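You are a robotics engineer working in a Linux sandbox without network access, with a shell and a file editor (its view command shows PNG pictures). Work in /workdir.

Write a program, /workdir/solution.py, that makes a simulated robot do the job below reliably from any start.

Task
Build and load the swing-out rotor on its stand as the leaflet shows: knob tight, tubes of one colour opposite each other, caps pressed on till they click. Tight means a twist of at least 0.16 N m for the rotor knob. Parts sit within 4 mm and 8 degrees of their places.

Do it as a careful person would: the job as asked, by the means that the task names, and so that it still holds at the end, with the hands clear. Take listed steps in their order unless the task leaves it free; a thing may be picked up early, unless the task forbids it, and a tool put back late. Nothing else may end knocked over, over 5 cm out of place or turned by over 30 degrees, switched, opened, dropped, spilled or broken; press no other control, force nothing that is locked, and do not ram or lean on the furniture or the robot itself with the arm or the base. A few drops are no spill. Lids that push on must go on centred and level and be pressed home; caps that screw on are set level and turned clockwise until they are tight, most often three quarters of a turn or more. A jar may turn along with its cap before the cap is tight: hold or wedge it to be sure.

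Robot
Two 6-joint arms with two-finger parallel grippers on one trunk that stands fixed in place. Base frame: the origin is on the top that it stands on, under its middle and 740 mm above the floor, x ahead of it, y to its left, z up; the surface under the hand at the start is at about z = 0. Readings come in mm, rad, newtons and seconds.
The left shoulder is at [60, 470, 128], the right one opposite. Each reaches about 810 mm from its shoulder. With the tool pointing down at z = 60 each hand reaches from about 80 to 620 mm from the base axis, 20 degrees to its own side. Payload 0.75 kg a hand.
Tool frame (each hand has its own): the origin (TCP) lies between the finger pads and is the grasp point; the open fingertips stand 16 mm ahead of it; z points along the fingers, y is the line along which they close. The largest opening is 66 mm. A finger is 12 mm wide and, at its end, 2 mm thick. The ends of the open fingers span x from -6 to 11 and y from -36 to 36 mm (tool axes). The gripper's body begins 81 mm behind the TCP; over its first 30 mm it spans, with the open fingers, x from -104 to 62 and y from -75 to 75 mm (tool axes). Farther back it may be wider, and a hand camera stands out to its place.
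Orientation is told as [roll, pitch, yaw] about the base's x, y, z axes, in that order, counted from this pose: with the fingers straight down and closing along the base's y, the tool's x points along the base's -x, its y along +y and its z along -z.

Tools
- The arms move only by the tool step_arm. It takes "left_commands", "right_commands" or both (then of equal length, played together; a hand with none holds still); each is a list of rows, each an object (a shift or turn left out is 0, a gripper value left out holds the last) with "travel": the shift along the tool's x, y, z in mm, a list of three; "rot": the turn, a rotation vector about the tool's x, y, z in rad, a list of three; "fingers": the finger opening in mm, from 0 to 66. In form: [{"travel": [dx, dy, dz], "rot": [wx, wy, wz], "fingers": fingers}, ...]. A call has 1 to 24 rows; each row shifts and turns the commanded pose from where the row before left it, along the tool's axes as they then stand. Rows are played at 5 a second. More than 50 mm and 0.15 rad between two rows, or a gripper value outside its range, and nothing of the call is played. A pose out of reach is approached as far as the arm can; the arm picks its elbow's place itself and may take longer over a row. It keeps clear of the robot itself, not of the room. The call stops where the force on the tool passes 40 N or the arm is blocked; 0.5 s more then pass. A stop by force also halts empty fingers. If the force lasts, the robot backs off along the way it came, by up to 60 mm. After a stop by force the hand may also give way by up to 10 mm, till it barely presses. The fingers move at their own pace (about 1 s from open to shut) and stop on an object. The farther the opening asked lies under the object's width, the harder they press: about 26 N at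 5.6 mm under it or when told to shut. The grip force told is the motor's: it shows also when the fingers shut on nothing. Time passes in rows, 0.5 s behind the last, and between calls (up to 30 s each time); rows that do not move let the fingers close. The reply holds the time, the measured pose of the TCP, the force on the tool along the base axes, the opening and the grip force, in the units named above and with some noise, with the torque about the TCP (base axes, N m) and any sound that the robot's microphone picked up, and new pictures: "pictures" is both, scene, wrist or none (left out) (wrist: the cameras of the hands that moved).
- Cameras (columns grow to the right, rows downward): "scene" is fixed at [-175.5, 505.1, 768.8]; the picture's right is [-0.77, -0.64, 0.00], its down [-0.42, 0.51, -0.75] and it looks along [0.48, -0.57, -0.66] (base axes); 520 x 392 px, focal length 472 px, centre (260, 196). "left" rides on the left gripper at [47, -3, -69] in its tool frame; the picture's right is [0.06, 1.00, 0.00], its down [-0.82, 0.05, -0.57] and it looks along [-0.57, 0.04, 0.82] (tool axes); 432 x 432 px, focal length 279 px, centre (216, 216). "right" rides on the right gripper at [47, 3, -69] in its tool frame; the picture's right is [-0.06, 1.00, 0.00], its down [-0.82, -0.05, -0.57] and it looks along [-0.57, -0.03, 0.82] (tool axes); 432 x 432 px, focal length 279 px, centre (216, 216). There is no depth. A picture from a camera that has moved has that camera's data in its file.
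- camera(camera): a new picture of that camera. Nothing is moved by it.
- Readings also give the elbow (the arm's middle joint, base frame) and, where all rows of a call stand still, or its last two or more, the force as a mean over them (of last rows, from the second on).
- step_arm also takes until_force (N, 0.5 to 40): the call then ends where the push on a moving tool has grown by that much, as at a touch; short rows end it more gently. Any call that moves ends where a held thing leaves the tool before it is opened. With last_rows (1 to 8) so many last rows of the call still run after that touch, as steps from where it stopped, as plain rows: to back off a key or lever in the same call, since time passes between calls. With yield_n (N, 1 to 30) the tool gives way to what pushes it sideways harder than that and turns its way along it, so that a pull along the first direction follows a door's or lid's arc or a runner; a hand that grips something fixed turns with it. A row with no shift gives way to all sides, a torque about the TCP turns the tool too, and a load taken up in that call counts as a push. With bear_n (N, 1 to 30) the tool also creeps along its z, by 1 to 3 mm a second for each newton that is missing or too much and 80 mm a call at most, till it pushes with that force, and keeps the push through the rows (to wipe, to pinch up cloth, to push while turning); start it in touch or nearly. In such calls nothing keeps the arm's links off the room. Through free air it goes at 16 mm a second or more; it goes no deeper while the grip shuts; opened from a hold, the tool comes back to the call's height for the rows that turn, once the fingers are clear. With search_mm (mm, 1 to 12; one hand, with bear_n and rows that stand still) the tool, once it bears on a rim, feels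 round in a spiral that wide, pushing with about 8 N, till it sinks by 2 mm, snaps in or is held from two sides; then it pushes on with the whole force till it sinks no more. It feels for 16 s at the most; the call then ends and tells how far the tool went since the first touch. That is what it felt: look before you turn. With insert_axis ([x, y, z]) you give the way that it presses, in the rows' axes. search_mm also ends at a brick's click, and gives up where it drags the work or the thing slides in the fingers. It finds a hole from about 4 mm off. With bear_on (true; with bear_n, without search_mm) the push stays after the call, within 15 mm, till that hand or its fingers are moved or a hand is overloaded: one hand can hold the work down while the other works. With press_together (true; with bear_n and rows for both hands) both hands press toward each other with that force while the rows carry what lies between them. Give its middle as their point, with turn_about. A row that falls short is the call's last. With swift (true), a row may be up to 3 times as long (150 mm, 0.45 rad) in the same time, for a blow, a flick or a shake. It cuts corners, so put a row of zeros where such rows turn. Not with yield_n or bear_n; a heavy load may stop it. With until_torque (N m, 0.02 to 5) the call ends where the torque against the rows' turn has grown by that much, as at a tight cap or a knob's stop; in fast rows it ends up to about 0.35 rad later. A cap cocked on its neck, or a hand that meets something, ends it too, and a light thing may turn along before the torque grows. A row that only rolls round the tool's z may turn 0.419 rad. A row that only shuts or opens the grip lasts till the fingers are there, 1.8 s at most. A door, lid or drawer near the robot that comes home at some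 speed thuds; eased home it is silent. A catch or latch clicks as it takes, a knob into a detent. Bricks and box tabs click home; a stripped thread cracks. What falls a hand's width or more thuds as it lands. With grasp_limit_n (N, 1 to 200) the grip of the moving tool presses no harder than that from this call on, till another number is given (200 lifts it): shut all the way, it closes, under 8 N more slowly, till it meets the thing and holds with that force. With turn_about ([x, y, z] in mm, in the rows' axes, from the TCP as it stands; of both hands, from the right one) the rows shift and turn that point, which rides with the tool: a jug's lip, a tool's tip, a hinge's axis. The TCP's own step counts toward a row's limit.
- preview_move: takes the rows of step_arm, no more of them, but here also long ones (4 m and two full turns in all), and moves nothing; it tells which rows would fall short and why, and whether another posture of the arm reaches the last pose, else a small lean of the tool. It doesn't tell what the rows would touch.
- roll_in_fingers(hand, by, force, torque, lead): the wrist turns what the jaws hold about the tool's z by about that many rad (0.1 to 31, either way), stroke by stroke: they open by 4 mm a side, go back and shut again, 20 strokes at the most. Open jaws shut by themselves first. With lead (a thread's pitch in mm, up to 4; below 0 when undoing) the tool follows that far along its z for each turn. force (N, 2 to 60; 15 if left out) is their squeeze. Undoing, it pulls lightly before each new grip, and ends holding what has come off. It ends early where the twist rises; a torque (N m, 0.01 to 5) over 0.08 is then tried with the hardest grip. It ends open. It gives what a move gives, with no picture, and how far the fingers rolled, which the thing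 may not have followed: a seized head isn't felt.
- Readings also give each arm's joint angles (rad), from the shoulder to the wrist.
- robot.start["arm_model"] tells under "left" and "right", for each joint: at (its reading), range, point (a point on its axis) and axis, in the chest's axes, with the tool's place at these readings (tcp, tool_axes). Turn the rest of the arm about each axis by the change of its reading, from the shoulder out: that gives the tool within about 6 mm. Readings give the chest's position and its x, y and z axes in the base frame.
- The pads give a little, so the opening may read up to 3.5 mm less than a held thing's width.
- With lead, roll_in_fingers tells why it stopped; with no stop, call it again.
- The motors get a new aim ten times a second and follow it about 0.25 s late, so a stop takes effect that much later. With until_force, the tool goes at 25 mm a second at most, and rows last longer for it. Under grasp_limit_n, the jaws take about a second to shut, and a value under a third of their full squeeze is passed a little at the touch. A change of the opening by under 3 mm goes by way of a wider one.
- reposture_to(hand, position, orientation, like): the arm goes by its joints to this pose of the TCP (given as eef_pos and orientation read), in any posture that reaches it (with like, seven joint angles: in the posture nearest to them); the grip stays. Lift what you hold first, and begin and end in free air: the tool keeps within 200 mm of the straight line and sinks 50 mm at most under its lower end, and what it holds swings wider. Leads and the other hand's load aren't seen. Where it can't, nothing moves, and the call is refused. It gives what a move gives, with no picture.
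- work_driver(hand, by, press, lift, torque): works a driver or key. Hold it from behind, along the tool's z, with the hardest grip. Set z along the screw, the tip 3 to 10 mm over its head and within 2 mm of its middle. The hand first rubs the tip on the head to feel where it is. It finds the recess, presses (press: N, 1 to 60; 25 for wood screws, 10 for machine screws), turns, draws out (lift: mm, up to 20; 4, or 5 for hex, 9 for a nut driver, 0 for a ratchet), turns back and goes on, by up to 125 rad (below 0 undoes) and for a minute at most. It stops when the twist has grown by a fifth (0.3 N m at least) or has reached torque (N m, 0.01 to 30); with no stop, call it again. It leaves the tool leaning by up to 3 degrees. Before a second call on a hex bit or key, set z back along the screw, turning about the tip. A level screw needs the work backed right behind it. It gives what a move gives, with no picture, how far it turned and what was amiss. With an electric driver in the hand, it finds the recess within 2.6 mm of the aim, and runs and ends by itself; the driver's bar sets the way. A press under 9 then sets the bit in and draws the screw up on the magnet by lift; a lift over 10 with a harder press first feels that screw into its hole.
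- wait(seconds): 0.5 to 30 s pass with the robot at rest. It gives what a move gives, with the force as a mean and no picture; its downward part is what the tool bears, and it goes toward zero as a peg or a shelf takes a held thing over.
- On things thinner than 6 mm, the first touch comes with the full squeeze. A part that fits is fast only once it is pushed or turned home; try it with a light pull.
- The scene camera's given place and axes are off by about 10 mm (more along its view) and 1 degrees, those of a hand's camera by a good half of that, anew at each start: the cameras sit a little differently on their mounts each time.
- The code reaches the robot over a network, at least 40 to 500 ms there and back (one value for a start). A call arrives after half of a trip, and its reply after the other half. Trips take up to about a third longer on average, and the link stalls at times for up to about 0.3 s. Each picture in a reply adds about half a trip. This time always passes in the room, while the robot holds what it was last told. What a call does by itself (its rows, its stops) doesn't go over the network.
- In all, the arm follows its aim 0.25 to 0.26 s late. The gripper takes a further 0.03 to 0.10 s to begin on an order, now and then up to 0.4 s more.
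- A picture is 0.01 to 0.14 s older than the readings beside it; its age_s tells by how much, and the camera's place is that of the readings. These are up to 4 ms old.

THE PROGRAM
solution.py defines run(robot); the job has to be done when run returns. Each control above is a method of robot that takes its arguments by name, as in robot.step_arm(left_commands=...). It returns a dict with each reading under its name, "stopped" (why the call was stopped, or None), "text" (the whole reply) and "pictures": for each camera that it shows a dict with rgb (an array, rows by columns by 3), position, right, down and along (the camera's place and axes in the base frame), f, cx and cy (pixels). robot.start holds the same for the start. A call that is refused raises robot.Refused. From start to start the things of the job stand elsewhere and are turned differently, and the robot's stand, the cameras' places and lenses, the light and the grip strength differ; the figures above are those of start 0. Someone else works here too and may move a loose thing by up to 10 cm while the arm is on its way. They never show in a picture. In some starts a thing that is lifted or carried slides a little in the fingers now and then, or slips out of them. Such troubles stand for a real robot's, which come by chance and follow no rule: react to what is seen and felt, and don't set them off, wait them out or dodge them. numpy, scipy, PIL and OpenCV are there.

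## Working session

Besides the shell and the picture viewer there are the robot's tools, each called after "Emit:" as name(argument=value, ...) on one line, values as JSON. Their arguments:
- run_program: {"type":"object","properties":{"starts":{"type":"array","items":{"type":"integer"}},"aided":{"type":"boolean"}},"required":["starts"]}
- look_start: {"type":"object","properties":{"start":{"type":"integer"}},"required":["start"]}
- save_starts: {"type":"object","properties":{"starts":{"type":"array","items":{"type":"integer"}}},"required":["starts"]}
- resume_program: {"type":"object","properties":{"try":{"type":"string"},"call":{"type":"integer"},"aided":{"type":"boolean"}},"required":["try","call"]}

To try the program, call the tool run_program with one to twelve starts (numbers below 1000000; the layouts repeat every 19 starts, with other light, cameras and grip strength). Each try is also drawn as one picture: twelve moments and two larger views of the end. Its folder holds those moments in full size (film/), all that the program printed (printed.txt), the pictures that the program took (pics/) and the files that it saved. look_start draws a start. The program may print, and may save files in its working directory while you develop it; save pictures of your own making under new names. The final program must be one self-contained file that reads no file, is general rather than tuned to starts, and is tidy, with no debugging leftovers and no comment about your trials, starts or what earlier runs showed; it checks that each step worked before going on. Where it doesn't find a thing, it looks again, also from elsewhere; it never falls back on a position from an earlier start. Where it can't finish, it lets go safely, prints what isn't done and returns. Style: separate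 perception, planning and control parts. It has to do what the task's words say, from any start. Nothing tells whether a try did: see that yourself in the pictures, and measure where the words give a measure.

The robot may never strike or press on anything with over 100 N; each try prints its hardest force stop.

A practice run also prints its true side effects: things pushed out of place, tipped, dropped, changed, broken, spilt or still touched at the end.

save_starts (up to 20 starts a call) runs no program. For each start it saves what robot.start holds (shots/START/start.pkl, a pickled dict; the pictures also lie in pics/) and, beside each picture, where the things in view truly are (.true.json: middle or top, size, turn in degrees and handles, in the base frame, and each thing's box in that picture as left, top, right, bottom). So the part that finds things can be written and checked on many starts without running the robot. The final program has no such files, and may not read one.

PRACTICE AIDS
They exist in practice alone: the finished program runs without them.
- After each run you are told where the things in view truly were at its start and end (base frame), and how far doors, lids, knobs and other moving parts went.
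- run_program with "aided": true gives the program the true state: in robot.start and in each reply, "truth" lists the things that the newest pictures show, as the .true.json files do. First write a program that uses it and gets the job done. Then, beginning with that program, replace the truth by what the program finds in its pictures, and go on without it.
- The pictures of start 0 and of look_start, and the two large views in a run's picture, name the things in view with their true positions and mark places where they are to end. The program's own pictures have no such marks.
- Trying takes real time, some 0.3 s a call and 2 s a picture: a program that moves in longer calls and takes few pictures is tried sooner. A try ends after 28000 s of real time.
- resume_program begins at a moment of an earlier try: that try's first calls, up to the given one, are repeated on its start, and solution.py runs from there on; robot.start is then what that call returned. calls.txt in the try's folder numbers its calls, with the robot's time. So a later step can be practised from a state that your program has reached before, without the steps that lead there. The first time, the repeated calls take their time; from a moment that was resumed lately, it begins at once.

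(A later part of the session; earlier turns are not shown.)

View /workdir/v/m1.jpg

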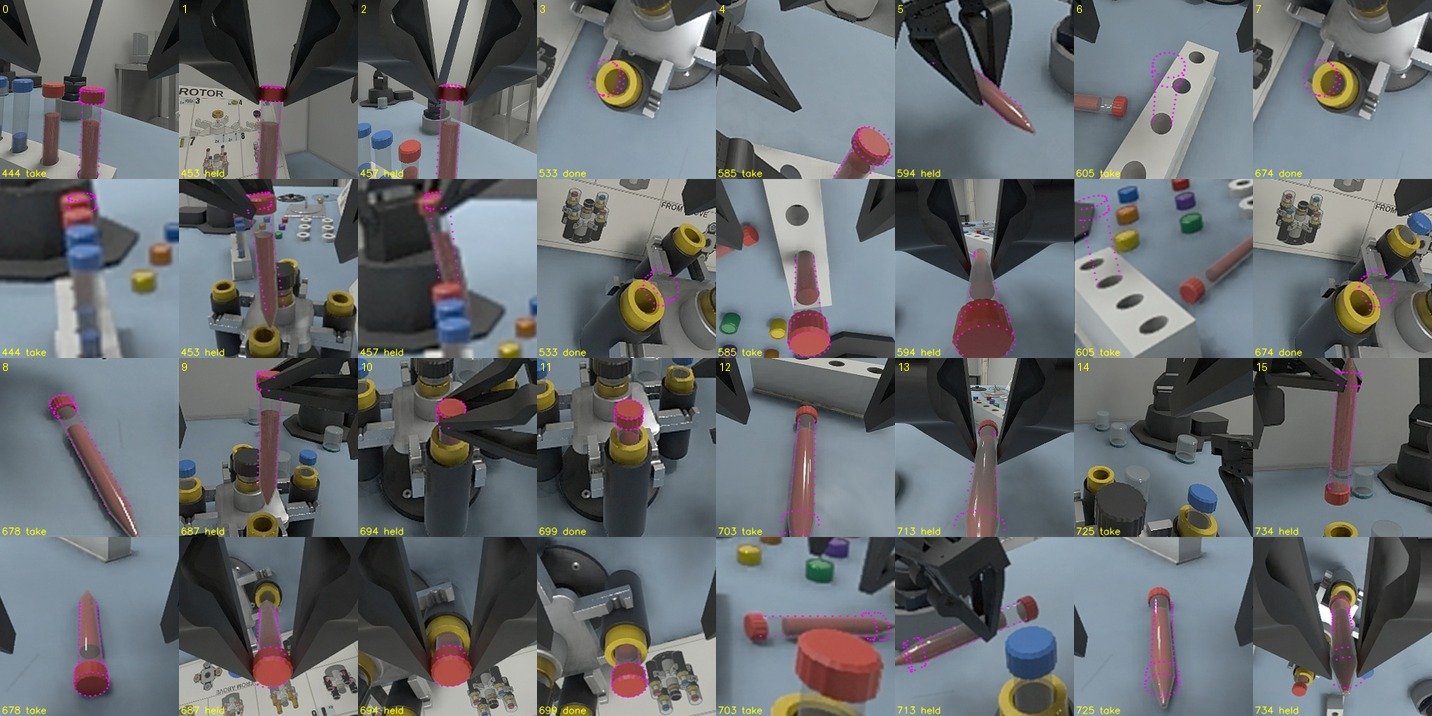

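View /workdir/v/m.jpg

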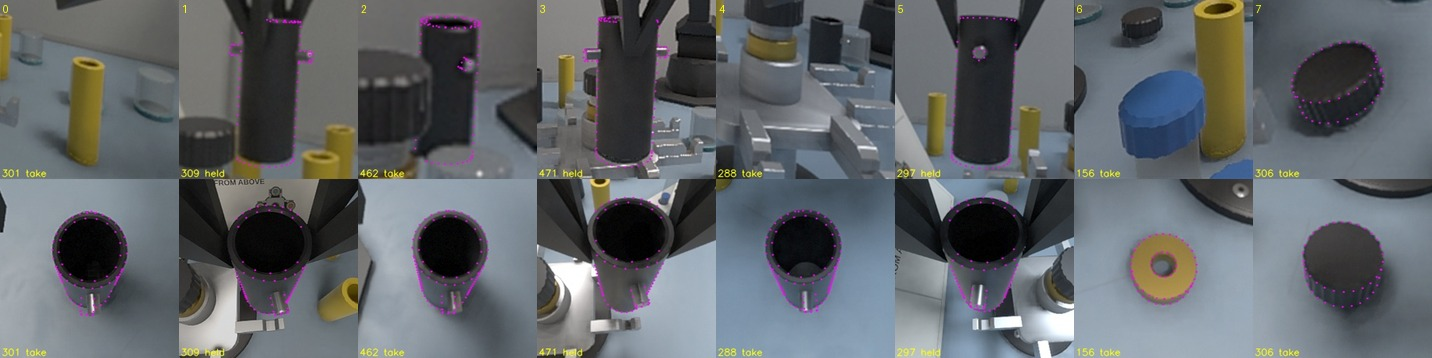

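```bash
cd /workdir; cat build.sh; wc -l src/*; cp -r src bak/src_016
```

```text
#!/bin/bash
cd /workdir
if [ "$1" = final ]; then cat src/*.py | grep -v '#dbg$' > solution.py; else cat src/*.py $1 dev/shim.py > solution.py; fi
python -m py_compile solution.py && wc -l solution.py
    18 src/00_head.py
   173 src/10_geometry.py
   244 src/20_shapes.py
    52 src/25_body.py
   142 src/30_views.py
   102 src/35_fitting.py
   163 src/40_calibration.py
   170 src/45_search.py
   203 src/48_scene.py
   323 src/50_planning.py
   175 src/60_control.py
   316 src/65_skills.py
    90 src/70_job.py
  2171 total
```

```bash
cd /workdir; cat src/00_head.py src/10_geometry.py src/20_shapes.py src/25_body.py
```

```text
"""Builds and loads a swing-out centrifuge rotor with two arms.

The file has five parts: geometry, perception, planning, control and the job itself.
Lengths are in mm, angles in rad, and poses are 4 x 4 matrices in the base frame.
"""
import itertools
import math
from contextlib import suppress
from dataclasses import dataclass, replace
from functools import cached_property

import cv2
import numpy as np
from scipy import sparse
from scipy.sparse.csgraph import connected_components, dijkstra
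from scipy.spatial.distance import cdist
from scipy.spatial.transform import Rotation

# ======================================================================================
# Geometry: poses and arm kinematics
# ======================================================================================

DEG = math.pi / 180
UP = np.array([0.0, 0.0, 1.0])
SIDES = ("left", "right")


def shift(x=0.0, y=0.0, z=0.0):
    """Pure translations; the arguments may be arrays."""
    position = np.stack(np.broadcast_arrays(x, y, z), axis=-1)
    result = np.zeros(position.shape[:-1] + (4, 4)) + np.eye(4)
    result[..., :3, 3] = position
    return result


def turn(axis, angle):
    """Pure rotations about "x", "y" or "z"; the angle may be an array."""
    i, j = {"x": (1, 2), "y": (2, 0), "z": (0, 1)}[axis]
    result = np.zeros(np.shape(angle) + (4, 4)) + np.eye(4)
    result[..., i, i] = result[..., j, j] = np.cos(angle)
    result[..., j, i] = np.sin(angle)
    result[..., i, j] = -result[..., j, i]
    return result


def make_pose(rotation, position):
    result = np.eye(4)
    result[:3, :3] = rotation
    result[:3, 3] = position
    return result


def inverse(pose):
    return make_pose(pose[:3, :3].T, -pose[:3, :3].T @ pose[:3, 3])


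def apply(pose, points):
    """Carries points by a pose, or by each of a stack of poses."""
    points = np.asarray(points, float)
    if pose.ndim == 2:
        return points @ pose[:3, :3].T + pose[:3, 3]
    return points @ pose[:, :3, :3].transpose(0, 2, 1) + pose[:, None, :3, 3]


def nudge(pose, delta):
    """Shifts a pose by delta[:3] and turns it about its origin by the vector delta[3:]."""
    delta = np.asarray(delta, float)
    return make_pose(cv2.Rodrigues(delta[3:])[0] @ pose[:3, :3], pose[:3, 3] + delta[:3])


def difference(pose, origin):
    """The nudge that leads from origin to pose."""
    spin = Rotation.from_matrix(pose[:3, :3] @ origin[:3, :3].T).as_rotvec()
    return np.r_[pose[:3, 3] - origin[:3, 3], spin]


def norm(vectors):
    return np.sqrt(np.sum(np.square(vectors), axis=-1))


def unit(vectors):
    vectors = np.asarray(vectors, float)
    return vectors / np.maximum(norm(vectors), 1e-9)[..., None]


def bearing(vector):
    return math.atan2(vector[1], vector[0])


def wrap(angle, period=2 * math.pi):
    return (angle + period / 2) % period - period / 2


def lean(pose):
    """The angle between a pose's z axis and the vertical."""
    return math.acos(float(np.clip(pose[2, 2], -1, 1)))


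def levelled(pose, height):
    """A nearly upright pose made plumb about the point of its axis at that height."""
    return shift(*apply(pose, [0, 0, height]) - height * UP) @ turn("z", bearing(pose[:, 0]))


FINGERS_DOWN = turn("y", math.pi)


def hand_attitude(heading, tilt, roll=0.0):
    """Fingers down and rolled about the vertical, then tilted to point toward a heading."""
    return turn("z", heading) @ turn("y", -np.asarray(tilt)) @ turn("z", roll) @ FINGERS_DOWN


class Chain:
    """Kinematics of one arm: waist, shoulder, elbow, forearm roll, wrist pitch, wrist roll."""

    LOWER = np.array([-3.0, -1.75, 0.33, -2.9, 0.22, -2.97])
    UPPER = np.array([3.0, 1.17, 3.00, 2.9, 2.12, 2.97])
    LINK = 300.0
    ELBOW_SETBACK = 59.55
    HAND_LENGTH = 199.75

    def __init__(self, shoulder, offsets=(0.0,) * 6):
        self.shoulder = shoulder
        self.offsets = np.array(offsets)

    def frames(self, joints):
        """Poses of the upper arm, the forearm and the tool."""
        q = np.moveaxis(joints + self.offsets, -1, 0)
        upper = self.shoulder @ turn("z", q[0]) @ turn("y", q[1])
        fore = upper @ shift(self.ELBOW_SETBACK, 0, self.LINK) @ turn("y", q[2] - math.pi / 2)
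        wrist = fore @ shift(self.LINK) @ turn("x", q[3]) @ turn("y", q[4]) @ turn("x", q[5])
        return upper, fore, wrist @ shift(self.HAND_LENGTH) @ turn("y", math.pi / 2)

    def tool(self, joints):
        return self.frames(joints)[2]

    def solve(self, tool):
        """Joint angles for one tool pose or a stack of them (elbow up, wrist bent down)."""
        local = inverse(self.shoulder) @ tool
        x, y, z = np.moveaxis(local[..., :3, 3] - self.HAND_LENGTH * local[..., :3, 2], -1, 0)
        upper, fore = math.hypot(self.ELBOW_SETBACK, self.LINK), self.LINK
        setback = math.atan2(self.ELBOW_SETBACK, self.LINK)
        cosine = np.clip((x * x + y * y + z * z - upper**2 - fore**2) / (2 * upper * fore), -1, 1)
        bend = np.arccos(cosine)
        waist = np.arctan2(y, x)
        rise = np.arctan2(np.hypot(x, y), z) - np.arctan2(fore * np.sin(bend), upper + fore * cosine)
        rest = turn("y", math.pi / 2 - rise - bend) @ turn("z", -waist) @ local @ turn("y", -math.pi / 2)
        joints = [waist, rise - setback, bend + setback,
                  np.arctan2(rest[..., 1, 0], -rest[..., 2, 0]),
                  np.arccos(np.clip(rest[..., 0, 0], -1, 1)),
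                  np.arctan2(rest[..., 0, 1], rest[..., 0, 2])]
        return np.stack(joints, axis=-1) - self.offsets

    @classmethod
    def slack(cls, joints):
        """How far the joints stay from their limits; below 0 the pose is out of reach."""
        return np.minimum(joints - cls.LOWER, cls.UPPER - joints).min(axis=-1)

    def jacobian(self, joints):
        tools = self.tool(joints + np.vstack([np.zeros(6), 1e-5 * np.eye(6)]))
        return np.array([difference(tool, tools[0]) for tool in tools[1:]]).T / 1e-5


class Readings:
    """Translates between one arm's raw readings and joint angles."""

    def __init__(self, start, side):
        self.side = side
        model = start["arm_model"][side]
        self.chain = Chain(shift(*np.add(model["point"][1], [0, 0, start["chest position"][2]])))
        mirror = model["axis"][0][2]
        self.signs = np.array([mirror, 1, 1, mirror, 1, mirror])

    def tool(self, reply):
        attitude = Rotation.from_euler("xyz", reply[self.side + "_orientation"]).as_matrix()
        return make_pose(attitude, reply[self.side + "_eef_pos"]) @ FINGERS_DOWN

    def joints(self, reply):
        """The coarsely told joint angles, sharpened by the finely told tool pose."""
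        told = np.delete(reply[self.side + "_joint angles"], 2) * self.signs
        weight = np.array([10, 10, 10, 2000, 2000, 2000.0])
        system = np.vstack([self.chain.jacobian(told) * weight[:, None], 700 * np.eye(6)])
        error = np.r_[difference(self.tool(reply), self.chain.tool(told)) * weight, np.zeros(6)]
        return told + np.linalg.lstsq(system, error, rcond=None)[0]

    def posture_request(self, joints):
        tool = self.chain.tool(joints)
        attitude = Rotation.from_matrix((tool @ FINGERS_DOWN)[:3, :3]).as_euler("xyz")
        return {"hand": self.side, "position": tool[:3, 3].tolist(), "orientation": attitude.tolist(),
                "like": np.insert(joints * self.signs, 2, 0.0).tolist()}


# ======================================================================================
# Geometry: the parts
# ======================================================================================

def ring(radius, height, count=28):
    """Points and tangents of a level circle, as rows of six numbers."""
    angle = (np.arange(count) + 0.5) * 2 * math.pi / count
    cosine, sine = np.cos(angle), np.sin(angle)
    return np.column_stack([radius * cosine, radius * sine, np.full(count, height), -sine, cosine, np.zeros(count)])


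def line(start, end, spacing=7.0):
    """Points and tangents of a straight edge."""
    along = np.subtract(end, start)
    count = max(round(norm(along) / spacing), 1)
    return np.hstack([start + (np.arange(count)[:, None] + 0.5) / count * along, np.tile(unit(along), (count, 1))])


def loop(*corners):
    return np.vstack([line(a, b) for a, b in zip(corners, corners[1:] + corners[:1])])


def carry_edges(pose, edges):
    return np.hstack([apply(pose, edges[:, :3]), edges[:, 3:] @ pose[:3, :3].T])


def crossing(start, along, low, high):
    """Where rays enter and leave a slab, as shares of their length."""
    along = np.where(np.abs(along) < 1e-9, 1e-9, along)
    first, second = (low - start) / along, (high - start) / along
    return np.minimum(first, second), np.maximum(first, second)


class Drum:
    """A solid cylinder about the z axis of its pose."""

    def __init__(self, radius, low, high, pose=np.eye(4)):
        self.radius, self.low, self.high = radius, low, high
        self.pose, self.inward = pose, inverse(pose)

    def flanks(self, eye):
        """The two straight edges of the silhouette."""
        eye = apply(self.inward, eye)
        half = math.acos(self.radius / max(norm(eye[:2]), self.radius))
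        edge = line((self.radius, 0, self.low), (self.radius, 0, self.high), min(self.radius, 6.0))
        return np.vstack([carry_edges(self.pose @ turn("z", bearing(eye) + side), edge) for side in (-half, half)])

    def hides(self, points, eye, growth):
        start = apply(self.inward, points)
        along = apply(self.inward, eye) - start
        enter, leave = crossing(start[:, 2], along[:, 2], self.low - growth, self.high + growth)
        squared = np.sum(along[:, :2] ** 2, axis=1) + 1e-9
        nearest = -np.sum(start[:, :2] * along[:, :2], axis=1) / squared
        spread = nearest**2 - (np.sum(start[:, :2] ** 2, axis=1) - (self.radius + growth) ** 2) / squared
        half = np.sqrt(np.maximum(spread, 0))
        return np.maximum(np.maximum(enter, nearest - half), 0) < np.minimum(np.minimum(leave, nearest + half), 1)

    def distance(self, points):
        local = apply(self.inward, points)
        sideways = norm(local[..., :2]) - self.radius
        lengthways = np.maximum(self.low - local[..., 2], local[..., 2] - self.high)
        return np.hypot(np.maximum(sideways, 0), np.maximum(lengthways, 0))


class Block:
    """A solid box along the axes of its pose."""

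    def __init__(self, corner, opposite, pose=np.eye(4)):
        self.low, self.high = np.minimum(corner, opposite), np.maximum(corner, opposite)
        self.inward = inverse(pose)

    def flanks(self, eye):
        return np.zeros((0, 6))

    def hides(self, points, eye, growth):
        start = apply(self.inward, points)
        enter, leave = crossing(start, apply(self.inward, eye) - start, self.low - growth, self.high + growth)
        return np.maximum(enter.max(axis=1), 0) < np.minimum(leave.min(axis=1), 1)

    def distance(self, points):
        local = apply(self.inward, points)
        return norm(local - np.clip(local, self.low, self.high))


@dataclass(eq=False)
class Shape:
    """A kind of part. Its origin is the middle of its foot, and z is its axis."""

    name: str
    number: int
    radius: float
    height: float
    solids: list
    edges: list
    colour: str
    colour_points: list
    period: float = 0.0  # the turn after which it looks the same; 0 if it is round
    opaque: bool = True

    def hides(self, points, eye, growth):
        return np.any([solid.hides(points, eye, growth) for solid in self.solids], axis=0)

    def outline(self, eye):
        """The edges that an eye sees, all in the part's own axes."""
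        edges = np.vstack(self.edges + [solid.flanks(eye) for solid in self.solids])
        return edges[~self.hides(edges[:, :3], eye, -0.3)]


QUARTERS = turn("z", np.arange(4) * math.pi / 2)
PIN_HEIGHT = 68.5
PIN_AXES = shift(z=PIN_HEIGHT) @ turn("x", np.array([-0.5, 0.5]) * math.pi)


def rotor_shape():
    solids, edges = [Drum(19, 12, 38)], [ring(19, 38)]
    for quarter in QUARTERS:
        solids.append(Block((0, -30, 0), (42, 30, 12), quarter))
        own = [line((42, -20, 12), (42, 20, 12)), line((8.4, -8.4, 38), (8.4, 8.4, 38), 5),
               carry_edges(shift(30, 30), ring(12, 12, 12)[:3])]
        for inner, outer in ((20.3, 28.8), (-20.3, -28.8)):
            solids += [Block((40, inner, 0), (83.5, outer, 10), quarter), Block((40, inner, 10), (65, outer, 20), quarter),
                       Block((78.5, inner, 10), (83.5, outer, 20), quarter)]
            own += [loop((near, inner, 20), (far, inner, 20), (far, outer, 20), (near, outer, 20))
                    for near, far in ((40, 64.5), (79, 83.5))]
            own += [line((42, y, 0), (83.5, y, 0)) for y in (inner, outer)]
            own += [line((83.5, y, 0), (83.5, y, 20)) for y in (inner, outer)] + [line((83.5, inner, 0), (83.5, outer, 0))]
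        edges.append(carry_edges(quarter, np.vstack(own)))
    marks = apply(QUARTERS, [(28, 0, 12), (55, 24.5, 15), (55, -24.5, 15)]).reshape(-1, 3)
    return Shape("rotor", 1, 88, 38, solids, edges, "grey", marks, math.pi / 2)


def tube_shape(colour):
    return Shape(colour + " tube", 2, 10.5, 120, [Drum(10.5, 110.5, 120), Drum(7.8, 20, 110.5)],
                 [ring(10.5, 120, 20), ring(10.5, 110.5, 20)], colour, ring(4, 115, 4)[:, :3])


STAND = Shape("stand", 1, 57.5, 134,
              [Drum(57.5, 0, 8), Drum(20, 8, 76.3), Block((-8, -8, 76), (8, 8, 112)), Drum(4.9, 114, 133)],
              [ring(57.5, 8, 48), ring(57.5, 0, 48), ring(20, 76.3), ring(4, 134, 10)]
              + [carry_edges(quarter, line((8, 8, 77), (8, 8, 111), 4)) for quarter in QUARTERS],
              "black", ring(42, 8, 12)[:, :3], math.pi / 2)
ROTOR = rotor_shape()
COLLAR = Shape("collar", 1, 16, 12, [Drum(15.9, 0, 12)], [ring(15.9, 12), ring(15.9, 0), ring(6.1, 12, 14)],
               "yellow", ring(11, 8, 6)[:, :3])
KNOB = Shape("knob", 1, 19, 28, [Drum(18.7, 12.5, 27.5), Drum(13, 0, 12.5)], [ring(18.6, 27.5), ring(18.7, 12.5)],
             "black", ring(11, 20, 6)[:, :3])
BUCKET = Shape("bucket", 4, 19, 90, [Drum(19, 0, 90)] + [Drum(3.4, 19, 28, axis) for axis in PIN_AXES],
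               [ring(19, 90), ring(19, 0), ring(15.9, 89.8, 16)] + [carry_edges(axis, ring(3.4, 28, 6)) for axis in PIN_AXES],
               "dark", line((0, 0, 0), (0, 0, 90), 15)[:, :3], math.pi)
ADAPTER = Shape("adapter", 4, 14.8, 99, [Drum(14.8, 0, 99)], [ring(14.8, 99), ring(14.8, 0), ring(9.4, 98.8, 14)],
                "yellow", line((0, 0, 0), (0, 0, 99), 16)[:, :3])
TUBES = (tube_shape("blue"), tube_shape("red"))
CAP = Shape("cap", 4, 22, 55, [Drum(20.8, 6.5, 54.5), Drum(22.3, 0, 6.5)], [ring(20.7, 54.5), ring(22.3, 0)],
            "milky", np.vstack([ring(10, height, 3) for height in (15, 30, 45)])[:, :3], opaque=False)
RACK = Shape("rack", 1, 90, 50, [Block((-84, -20, 0), (84, 20, 50))],
             [loop((-84, -20, 50), (84, -20, 50), (84, 20, 50), (-84, 20, 50))],
             "grey", line((-84, 14, 50), (84, 14, 50), 28)[:, :3], math.pi)
LEAFLET_SLANT = turn("y", 30 * DEG)
LEAFLET = Shape("leaflet", 1, 340, 266, [Block((0, -210, 0), (100, 210, 307), LEAFLET_SLANT)],
                [carry_edges(LEAFLET_SLANT, loop((0, -210, 7), (0, 210, 7), (0, 210, 307), (0, -210, 307)))],
                "grey", apply(LEAFLET_SLANT, line((0, -240, 100), (0, 240, 100), 80)[:, :3]), 2 * math.pi)
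WALL = Shape("wall", 2, 3000, 1500, [Block((0, -2000, 0), (1000, 2000, 1500))], [], "grey", [], opaque=False)


@dataclass(eq=False)
class Part:
    """One thing in the room."""

    shape: Shape
    pose: np.ndarray
    seat: "Part" = None  # what it has been mounted on
    fastened: bool = False  # screwed tight or clicked home

    @property
    def foot(self):
        return self.pose[:3, 3]

    @property
    def middle(self):
        return self.foot + self.pose[:3, 2] * self.shape.height / 2

    @property
    def top(self):
        return self.foot + self.pose[:3, 2] * self.shape.height

    @property
    def perched(self):
        """Whether it rests on something else than the table or the rack's floor."""
        upright = abs(self.pose[2, 2])
        if upright > 0.7:
            return upright < 0.99 or self.middle[2] > self.shape.height / 2 + 8
        return upright > 0.07 or self.middle[2] > self.shape.radius + 3

    @property
    def size(self):
        """The radius of a ball about the middle that holds the part."""
        return math.hypot(self.shape.radius, self.shape.height / 2)

    def hides(self, points, eye):
        inward = inverse(self.pose)
        return self.shape.hides(apply(inward, points), apply(inward, eye), 0.7)

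    def distance(self, points):
        local = apply(inverse(self.pose), points)
        return np.min([solid.distance(local) for solid in self.shape.solids], axis=0)


# The leaflet's steps in order: the parts, what carries them, and where they belong in its axes.
# Where a step has two kinds of parts, they take turns round the stand.
LEAFLET_STEPS = [
    ((ROTOR,), STAND, [shift(z=76.3)]),
    ((COLLAR,), ROTOR, [shift(z=38)]),
    ((KNOB,), COLLAR, [shift(z=12)]),
    ((BUCKET,), ROTOR, QUARTERS @ shift(71.7, 0, 12.9 - PIN_HEIGHT)),
    ((ADAPTER,), BUCKET, [shift(z=3.5)]),
    (TUBES, ADAPTER, [shift(z=5.5)]),
    ((CAP,), BUCKET, [shift(z=81)]),
]


@dataclass(eq=False)
class Place:
    """Where a part belongs on its seat or, without a seat, where it is put on the table."""

    shape: Shape
    seat: Part
    offset: np.ndarray

    @property
    def pose(self):
        return self.seat.pose @ self.offset if self.seat else self.offset

    def turned(self, angle):
        return replace(self, offset=self.offset @ turn("z", angle))


class Trouble(Exception):
    """A step did not work out."""


class NoWay(Trouble):
    """A move was not begun, because it cannot be made."""


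# ======================================================================================
# Geometry: the robot's body
# ======================================================================================

WIDE_OPEN = 66.0
PINCH_POINT = np.array([2.5, 0, 8])  # the middle of the finger pads in tool axes

# Balls (x, y, z, radius) that cover the links, with room to spare everywhere but at the fingers.
FINGER_BALLS = np.array([(1, 1, 14, 2), (6, 1, 14, 2), (-0.5, 3, 7, 3.5), (6.5, 3, 7, 3.5), (-2, 4.5, -1, 5.5), (7, 4.5, -1, 5.5),
                         (-5, 7, -12, 8), (9, 7, -12, 8), (-9, 9, -25, 11), (11, 9, -25, 11),
                         (-15, 12, -41, 14), (15, 12, -41, 14), (-17, 13, -60, 17), (17, 13, -60, 17)])
HAND_BALLS = np.array([(x, y, -87, 23) for x in (-17, 12) for y in (-62, -31, 0, 31, 62)]
                      + [(-95, 0, -112, 38), (-55, 0, -115, 35), (50, 0, -82, 22), (0, 0, -120, 40),
                         (0, 0, -155, 46), (0, 0, -200, 42)])
FOREARM_BALLS = np.array([(x, 0, 0, 40) for x in range(45, 300, 45)])
UPPER_ARM_BALLS = np.array([(0, 0, z, 38) for z in (160, 200, 240)]
                           + [(x, y, z, r) for x, z, r in ((10, 285, 30), (60, 300, 34)) for y in (-30, 30)])
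TRUNK = Shape("trunk", 1, 600, 900,
              [Drum(55, 0, 110), Drum(36, 0, 900), Block((-500, -250, 0), (-20, 250, 900))]
              + [Drum(radius, 0, height, shift(60, y)) for y in (-470, 470) for radius, height in ((102, 22), (68, 160))]
              + [Block((-200, y - 100, 0), (60, y + 100, 22)) for y in (-470, 470)]
              + [Block((-200, y - 60, 0), (60, y + 60, 80)) for y in (-470, 470)], [], "dark", [])


@dataclass
class Balls:
    centres: np.ndarray
    radii: np.ndarray

    def hides(self, points, eye):
        along = points - eye
        share = np.clip((self.centres - eye) @ along.T / np.sum(along**2, axis=1), 0, 1)
        return np.any(norm(eye + share[..., None] * along - self.centres[:, None]) < self.radii[:, None], axis=0)

    def distance(self, points):
        return np.min(cdist(points, self.centres) - self.radii, axis=1)


def arm_balls(chain, joints, opening):
    """The balls of an arm in one posture, or in each of a stack of postures."""
    upper, fore, tool = chain.frames(joints)
    finger = FINGER_BALLS + [0, opening / 2, 0, 0]
    links = [(tool, finger), (tool, finger * [1, -1, 1, 1]), (tool, HAND_BALLS), (fore, FOREARM_BALLS), (upper, UPPER_ARM_BALLS)]
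    return Balls(np.concatenate([apply(frame, balls[:, :3]) for frame, balls in links], axis=-2),
                 np.concatenate([balls[:, 3] for _, balls in links]))


def skin(shape):
    """Points all over the outside of a part."""
    return np.vstack([shape.outline(np.array(eye))[::5, :3] for eye in ((400, 0, -200), (-200, 350, 200), (-200, -350, 0))])
```

```bash
cd /workdir; cat src/30_views.py src/35_fitting.py src/40_calibration.py
```

```text
# ======================================================================================
# Perception: pictures
# ======================================================================================

class ArmModel:
    """Where an arm and its camera truly are, given its joint readings."""

    # Spread of the joint offsets, the shoulder's pose and the camera's mount.
    SPREAD = np.r_[0.01, 0.01, 0.01, 0.04, 0.04, 0.05,
                   1.5, 1.5, 1.0, 0.007, 0.007, 0.0001,
                   5.0, 5.0, 8.0, 0.012, 0.012, 0.012]

    def __init__(self, start, side):
        self.side = side
        self.readings = Readings(start, side)
        camera = start["pictures"][side]
        axes = Rotation.from_matrix(np.column_stack([camera["right"], camera["down"], camera["along"]]))
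        self.told_mount = inverse(self.readings.tool(start)) @ make_pose(axes.as_matrix(), camera["position"])
        self.set_errors(np.zeros(len(self.SPREAD)))
        self.table_colour = np.ones(3)

    def with_errors(self, errors):
        chain = Chain(nudge(self.readings.chain.shoulder, errors[6:12]), errors[:6])
        return chain, nudge(self.told_mount, errors[12:])

    def set_errors(self, errors):
        self.errors = errors
        self.chain, self.mount = self.with_errors(errors)

    def camera_slopes(self, joints):
        """How the camera's pose changes with each error, for a stack of postures."""
        cameras = self.chain.tool(joints) @ self.mount
        slopes = []
        for step in np.diag(self.SPREAD * 1e-3):
            chain, mount = self.with_errors(self.errors + step)
            moved = chain.tool(joints) @ mount
            spin = Rotation.from_matrix(moved[:, :3, :3] @ cameras[:, :3, :3].transpose(0, 2, 1))
            slopes.append(np.c_[(moved - cameras)[:, :3, 3], spin.as_rotvec()] / step.sum())
        return np.stack(slopes, axis=-1)


# Colours by their brightness, warmth and redness, each as a log ratio to the table's colour.
COLOURS = {
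    "table": lambda light, warm, red: (light > -0.9) & (np.abs(warm) < 0.1),
    "milky": lambda light, warm, red: (light > -0.6) & (warm > 0.04) & (warm < 0.18),
    "grey": lambda light, warm, red: (light > -0.6) & (warm > 0.14) & (warm < 0.4),
    "dark": lambda light, warm, red: (light < -0.7) & (np.abs(warm) < 0.4),
    "black": lambda light, warm, red: (light < np.where(warm > 0.15, 0.0, -0.7)) & (np.abs(warm) < 0.4),
    "yellow": lambda light, warm, red: (warm > 0.45) & (red < 0.5),
    "red": lambda light, warm, red: red > 0.6,
    "blue": lambda light, warm, red: warm < -0.3,
}


def finger_corners(opening):
    """The corners of both fingers in tool axes."""
    sections = [(16, -1, 8, 0, 2), (0, -7, 12, 0, 9), (-20, -16, 19, 1, 17), (-48, -28, 28, 3, 24), (-62, -28, 28, 3, 24)]
    finger = np.array([(x, opening / 2 + y, z) for z, *sizes in sections for x in sizes[:2] for y in sizes[2:]])
    return finger, finger * [1, -1, 1]


def read_pixels(image, pixels):
    column = np.clip(pixels[..., 0] + 0.5, 0, image.shape[1] - 1).astype(int)
    row = np.clip(pixels[..., 1] + 0.5, 0, image.shape[0] - 1).astype(int)
    return image[row, column]


class View:
    """One picture of a hand camera, with the posture that it was taken in."""

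    JITTER = np.array([0.15, 0.15, 0.15, 0.0005, 0.0005, 0.0005])

    def __init__(self, model, reply):
        picture = reply["pictures"][model.side]
        self.model = model
        self.rgb = np.ascontiguousarray(picture["rgb"], dtype=np.uint8)
        self.smooth = cv2.GaussianBlur(self.rgb.astype(np.float32), (0, 0), 0.6)
        self.grain = 1.0 + 1.5 * np.percentile(norm(np.diff(self.smooth[:200], axis=1)), 40)
        self.focal = picture["f"]
        self.centre = np.array([picture["cx"], picture["cy"]]) - 0.5
        self.joints = model.readings.joints(reply)
        self.opening = reply[model.side + "_gripper_width"]
        self.jitter = np.zeros(6)
        self.screens = []  # things that blocked the sight at that moment only
        self.place()

    def place(self):
        """Brings the camera's pose up to date with the arm model."""
        self.camera = nudge(self.model.chain.tool(self.joints) @ self.model.mount, self.jitter)
        self.tool = self.camera @ inverse(self.model.mount)
        self.eye = self.camera[:3, 3]
        self.open_sight = np.zeros(self.rgb.shape[:2], np.uint8)
        self.open_sight[3:-3, 3:-3] = 1
        for corners in finger_corners(self.opening):
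            hull = cv2.convexHull(np.round(self.project(apply(self.tool, corners))[0]).astype(np.int32))
            cv2.fillConvexPoly(self.open_sight, hull, 0)
            cv2.polylines(self.open_sight, [hull], True, 0, 9)

    @cached_property
    def edge_fields(self):
        """Each pixel's edge direction as a doubled angle, sharp and blurred."""
        fields = []
        for blur in (0.9, 2.2):
            image = cv2.GaussianBlur(self.smooth, (0, 0), blur)
            slope = (cv2.Sobel(image, -1, 1, 0) + 1j * cv2.Sobel(image, -1, 0, 1)) * (0.5 + blur) / 8
            doubled = np.sum(slope**2, axis=-1)
            strength = np.abs(doubled).astype(np.float32)
            rivals = cv2.GaussianBlur(strength, (0, 0), 2 * blur)
            fields.append(np.complex64(doubled / (strength + 0.2 * rivals + self.grain**2)))
        return fields

    def has_colour(self, pixels, colour):
        red, green, blue = np.moveaxis(np.log(read_pixels(self.smooth, pixels) / self.model.table_colour + 0.05), -1, 0)
        return COLOURS[colour](green, red - blue, red - green)

    def project(self, points):
        """Pixels and depths of points."""
        local = (points - self.eye) @ self.camera[:3, :3]
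        depth = local[..., 2]
        return local[..., :2] / np.maximum(depth, 1.0)[..., None] * self.focal + self.centre, depth

    def shows(self, pixels):
        return read_pixels(self.open_sight, pixels) > 0

    def rays(self, pixels):
        flat = (np.asarray(pixels, float) - self.centre) / self.focal
        return unit(np.concatenate([flat, np.ones_like(flat[..., :1])], axis=-1) @ self.camera[:3, :3].T)

    def pixel_slopes(self, points):
        """How each point's pixel moves with the point (n x 2 x 3)."""
        axes = self.camera[:3, :3].T
        local = (points - self.eye) @ axes.T
        depth = np.maximum(local[:, 2], 1.0)[:, None, None]
        return self.focal / depth * (axes[:2] - local[:, :2, None] / depth * axes[2])


def nudge_slopes(point_slopes, levers):
    """Turns slopes by a point's place into slopes by the nudge of the body that carries it."""
    levers = levers.reshape(levers.shape[:1] + (1,) * (point_slopes.ndim - 2) + (3,))
    return np.concatenate([point_slopes, np.cross(levers, point_slopes)], axis=-1)


# ======================================================================================
# Perception: fitting a part's outline to the edges in pictures
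# ======================================================================================

@dataclass
class Match:
    points: np.ndarray
    slopes: np.ndarray  # how each weighted offset changes as its point moves
    offsets: np.ndarray
    hits: float


@dataclass
class Fit:
    pose: np.ndarray
    support: float  # the share of the outline in view that lies on edges
    evidence: int  # how many outline points were in view
    doubt: np.ndarray  # the standard deviation of each of the six ways to move


def in_the_way(part, others, view):
    """The things that may stand between a camera and a part."""
    eye, along = view.eye, part.middle - view.eye
    found = list(view.screens)
    for other in others:
        share = np.clip((other.middle - eye) @ along / (along @ along), 0, 1)
        if other is not part and other.shape.opaque and norm(eye + share * along - other.middle) < other.size + part.size * share:
            found.append(other)
    return found


def visible_outline(shape, pose, view, screens):
    """A part's edge points that a view shows, with their pixels and normals."""
    edges = carry_edges(pose, shape.outline(apply(inverse(pose), view.eye)))
    points = edges[:, :3]
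    pixels, depth = view.project(points)
    along = view.project(points + edges[:, 3:])[0] - pixels
    seen = view.shows(pixels) & (depth > 20) & (norm(along) * depth > 0.2 * view.focal)
    for screen in screens:
        seen &= ~screen.hides(points, view.eye)
    return points[seen], pixels[seen], unit(along[seen, ::-1] * [1, -1])


def edge_offsets(view, pixels, normals, reach):
    """How far along each normal the likeliest edge lies, and how clear it is (0 to 1)."""
    steps = np.arange(-math.ceil(reach) - 1.5, math.ceil(reach) + 1.6, 0.5)
    across = pixels[:, None] + steps[:, None] * normals[:, None]
    profile = sum(cv2.remap(view.smooth, np.float32(across + aside * normals[:, None, ::-1] * [1, -1]), None,
                            cv2.INTER_CUBIC, borderMode=cv2.BORDER_REPLICATE) for aside in (-1.5, 0, 1.5)) / 3
    slope = norm(profile[:, 2:] - profile[:, :-2])
    before, here, after = slope[:, :-2], slope[:, 1:-1], slope[:, 2:]
    offsets = steps[2:-2] + 0.25 * (after - before) / np.maximum(2 * here - before - after, 1e-6)
    clarity = np.where((here > before) & (here >= after), here**2 / (here**2 + view.grain**2), 0)
    best = np.argmax(clarity * here**0.25 * np.exp(-(steps[2:-2] / reach) ** 2), axis=1)
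    rows = np.arange(len(pixels))
    return np.clip(offsets[rows, best], -reach, reach), clarity[rows, best]


def match_outline(shape, pose, view, screens, slack):
    """Pairs the outline of a part, which may be off by slack mm, with the edges in one view."""
    points, pixels, normals = visible_outline(shape, pose, view, screens)
    if len(points) == 0:
        return Match(points, points, np.zeros(0), 0.0)
    scale = view.focal / np.median(norm(points - view.eye))
    reach = max(slack * scale, 1.5 + 0.5 * scale)
    offsets, clarity = edge_offsets(view, pixels, normals, reach)
    weight = np.sqrt(clarity) / (1 + (offsets / (0.35 * reach)) ** 2) / (0.8 + 0.4 * scale)
    slopes = np.einsum("ni,nij->nj", normals * weight[:, None], view.pixel_slopes(points))
    return Match(points, slopes, offsets * weight, clarity @ np.exp(-(offsets / (0.9 + 0.3 * scale)) ** 2))


def fit_part(part, views, others, spread, pivot=None, slack=4.0):
    """Refines a part's pose. It may shift and turn by about spread, in the axes of the pivot."""
    pivot = part.pose if pivot is None else pivot
    carried = inverse(pivot) @ part.pose
    screens = [in_the_way(part, others, view) for view in views]
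    firmness = np.diag(1 / np.maximum(spread, 1e-5) ** 2)
    motion, pose = np.zeros(6), part.pose
    for share in (1, 1, 0.7, 0.5, 0.3, 0.15, 0, 0):
        matrix, gradient = firmness.copy(), -firmness @ motion
        matches = [match_outline(part.shape, pose, view, own, share * slack) for view, own in zip(views, screens)]
        for match in matches:
            slopes = nudge_slopes(match.slopes @ pivot[:3, :3], apply(inverse(pivot), match.points) - motion[:3])
            matrix += slopes.T @ slopes
            gradient += slopes.T @ match.offsets
        motion += np.linalg.solve(matrix, gradient)
        pose = pivot @ nudge(np.eye(4), motion) @ carried
    evidence = sum(len(match.points) for match in matches)
    return Fit(pose, sum(match.hits for match in matches) / max(evidence, 1), evidence, np.sqrt(np.diag(np.linalg.inv(matrix))))


def views_of(part, views, most=8):
    """The views that show a part best."""
    showing = []
    for view in views:
        pixels, depth = view.project(apply(part.pose, part.shape.colour_points))
        share = np.mean(view.shows(pixels) & (depth > 20))
        if share > 0.3:
            showing.append((norm(part.middle - view.eye) / share, view))
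    return [view for _, view in sorted(showing, key=lambda entry: entry[0])[:most]]


# ======================================================================================
# Perception: self-calibration
# ======================================================================================

def find_features(view):
    grey = cv2.cvtColor(view.rgb, cv2.COLOR_RGB2GRAY)
    grey = cv2.convertScaleAbs(grey, alpha=200 / max(np.percentile(grey, 98), 50))
    finder = cv2.SIFT_create(nfeatures=600, contrastThreshold=0.02, enable_precise_upscale=True)
    keys, codes = finder.detectAndCompute(grey, view.open_sight)
    if codes is None:
        return np.zeros((0, 2)), np.zeros((0, 128), np.float32)
    return np.array([key.pt for key in keys]), np.sqrt(codes / codes.sum(axis=1, keepdims=True))


def match_features(view_a, features_a, view_b, features_b):
    """Index pairs of features that look alike and agree with one motion of the camera."""
    nothing = np.zeros((2, 0), int)
    if min(len(features_a[0]), len(features_b[0])) < 15:
        return nothing
    distance = np.sqrt(np.maximum(2 - 2 * features_a[1] @ features_b[1].T, 0))
    planes = unit(np.cross(view_a.rays(features_a[0]), view_b.eye - view_a.eye))
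    leeway = 0.1 + 15 / max(norm(view_b.eye - view_a.eye), 1)
    distance[np.abs(planes @ view_b.rays(features_b[0]).T) > leeway] = 2
    nearest = np.partition(distance, 1, axis=1)
    a = np.flatnonzero((nearest[:, 0] < 0.75 * nearest[:, 1]) & (nearest[:, 0] < 0.5))
    b = distance[a].argmin(axis=1)
    if len(a) < 15:
        return nothing
    _, fits = cv2.findEssentialMat((features_a[0][a] - view_a.centre) / view_a.focal,
                                   (features_b[0][b] - view_b.centre) / view_b.focal,
                                   np.eye(3), cv2.RANSAC, 0.995, 1 / view_a.focal, 200)
    if fits is None or fits.sum() < 14:
        return nothing
    return np.array([a, b])[:, fits.ravel() > 0]


class Landmarks:
    """Points of the room that several pictures show."""

    def __init__(self, views):
        self.views = views
        features = [find_features(view) for view in views]
        first = np.cumsum([0] + [len(pixels) for pixels, _ in features])
        links = np.hstack([match_features(views[i], features[i], views[j], features[j]) + first[[[i], [j]]]
                           for i, j in itertools.combinations(range(len(views)), 2)])
        graph = sparse.coo_matrix((np.ones(links.shape[1]), tuple(links)), shape=(first[-1], first[-1]))
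        track = connected_components(graph, directed=False)[1]
        owner = np.repeat(np.arange(len(views)), np.diff(first))
        pixels = np.vstack([pixels for pixels, _ in features])
        rays = np.vstack([view.rays(found[0]) for view, found in zip(views, features)])
        eyes = np.array([view.eye for view in views])[owner]
        points, sightings = [], []
        for number in np.flatnonzero(np.bincount(track) >= 3):
            seen = np.flatnonzero(track == number)
            across = np.eye(3) - rays[seen, :, None] * rays[seen, None, :]
            if len(set(owner[seen])) < 0.85 * len(seen) or np.linalg.eigvalsh(across.sum(axis=0))[0] < 0.02:
                continue
            point = np.linalg.solve(across.sum(axis=0), np.einsum("nij,nj->i", across, eyes[seen]))
            seen = seen[norm(unit(point - eyes[seen]) - rays[seen]) < 0.12]
            if len(seen) >= 3 and norm(point - eyes[seen]).min() > 100:
                sightings += [(len(points), index) for index in seen]
                points.append(point)
        self.points = np.array(points).reshape(-1, 3)
        self.point_of, chosen = np.array(sightings, int).reshape(-1, 2).T
        self.view_of, self.pixels = owner[chosen], pixels[chosen]

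    def misses(self):
        """Each sighting's miss in pixels and its slopes by the point."""
        miss, slopes = np.zeros((len(self.pixels), 2)), np.zeros((len(self.pixels), 2, 3))
        for index, view in enumerate(self.views):
            mine = self.view_of == index
            points = self.points[self.point_of[mine]]
            miss[mine] = view.project(points)[0] - self.pixels[mine]
            slopes[mine] = view.pixel_slopes(points)
        return miss, slopes

    def normal_equations(self, tolerance):
        """Least-squares terms for the cameras' nudges, and a function that makes the points follow."""
        miss, by_point = self.misses()
        weight = 1 / (0.4 * np.sqrt(1 + (norm(miss) / tolerance) ** 2))
        miss, by_point = miss * weight[:, None], by_point * weight[:, None, None]
        eyes = np.array([view.eye for view in self.views])
        by_view = -nudge_slopes(by_point, self.points[self.point_of] - eyes[self.view_of])
        rows = np.arange(len(miss) + 1)
        views = sparse.bsr_matrix((by_view, self.view_of, rows), shape=(miss.size, 6 * len(eyes))).tocsr()
        points = sparse.bsr_matrix((by_point, self.point_of, rows), shape=(miss.size, self.points.size)).tocsr()
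        blocks = np.zeros((len(self.points), 3, 3)) + 1e-4 * np.eye(3)
        np.add.at(blocks, self.point_of, by_point.transpose(0, 2, 1) @ by_point)
        order = np.arange(len(blocks) + 1)
        yielding = sparse.bsr_matrix((np.linalg.inv(blocks), order[:-1], order)).tocsr()
        coupling, pull = views.T @ points, points.T @ miss.ravel()

        def follow(step):
            self.points -= (yielding @ (pull + coupling.T @ step)).reshape(-1, 3)

        matrix = (views.T @ views - coupling @ yielding @ coupling.T).toarray()
        return matrix, views.T @ miss.ravel() - coupling @ (yielding @ pull), follow

    def sure_points(self):
        good = np.bincount(self.point_of, norm(self.misses()[0]) < 0.8, len(self.points))
        return self.points[good >= 3]


class Outlines:
    """Parts that stand on the table and that several pictures show."""

    def __init__(self, views, parts, others):
        self.views, self.parts, self.others = views, parts, others

    def normal_equations(self, tolerance):
        """Least-squares terms for the cameras' nudges, and a function that makes the parts follow."""
        size = 6 * len(self.views)
        matrix, gradient, followers = np.zeros((size, size)), np.zeros(size), []
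        for part in self.parts:
            own = np.diag(1 / np.array([10, 10, 0.2, 1e-5, 1e-5, 0.1 if part.shape.period else 1e-5]) ** 2)
            pull, coupling = own[2] * part.foot[2], np.zeros((size, 6))
            for view in views_of(part, self.views, 14):
                match = match_outline(part.shape, part.pose, view, in_the_way(part, self.others, view), tolerance)
                rows = slice(6 * self.views.index(view), 6 * self.views.index(view) + 6)
                by_part = nudge_slopes(match.slopes, match.points - part.foot)
                by_view = -nudge_slopes(match.slopes, match.points - view.eye)
                own += by_part.T @ by_part
                pull -= by_part.T @ match.offsets
                coupling[rows] = by_view.T @ by_part
                matrix[rows, rows] += by_view.T @ by_view
                gradient[rows] -= by_view.T @ match.offsets
            yielding = np.linalg.inv(own)
            matrix -= coupling @ yielding @ coupling.T
            gradient -= coupling @ yielding @ pull
            followers.append((part, yielding @ pull, yielding @ coupling.T))

        def follow(step):
            for part, drift, response in followers:
                part.pose = nudge(part.pose, -drift - response @ step)

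        return matrix, gradient, follow


def calibrate(models, views, sources, tolerances):
    """Adjusts the arm models until all pictures agree about the landmarks and outlines."""
    size = len(ArmModel.SPREAD)
    shared = size * len(models)
    firmness = 1 / np.r_[np.tile(ArmModel.SPREAD, len(models)), np.tile(View.JITTER, len(views))] ** 2
    errors = np.concatenate([model.errors for model in models] + [view.jitter for view in views])
    for tolerance in tolerances:
        matrices, gradients, followers = zip(*[source.normal_equations(tolerance) for source in sources])
        effect = np.zeros((len(views), 6, len(models), size))
        for index, model in enumerate(models):
            own = [view.model is model for view in views]
            effect[own, :, index] = model.camera_slopes(np.array([view.joints for view in views])[own])
        effect = np.hstack([effect.reshape(-1, shared), np.eye(6 * len(views))])
        step = -np.linalg.solve(effect.T @ sum(matrices) @ effect + np.diag(firmness),
                                effect.T @ sum(gradients) + firmness * errors)
        for follow in followers:
            follow(effect @ step)
        errors = errors + step
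        for model, own_errors in zip(models, errors[:shared].reshape(-1, size)):
            model.set_errors(own_errors)
        for view, jitter in zip(views, errors[shared:].reshape(-1, 6)):
            view.jitter = jitter
            view.place()
```

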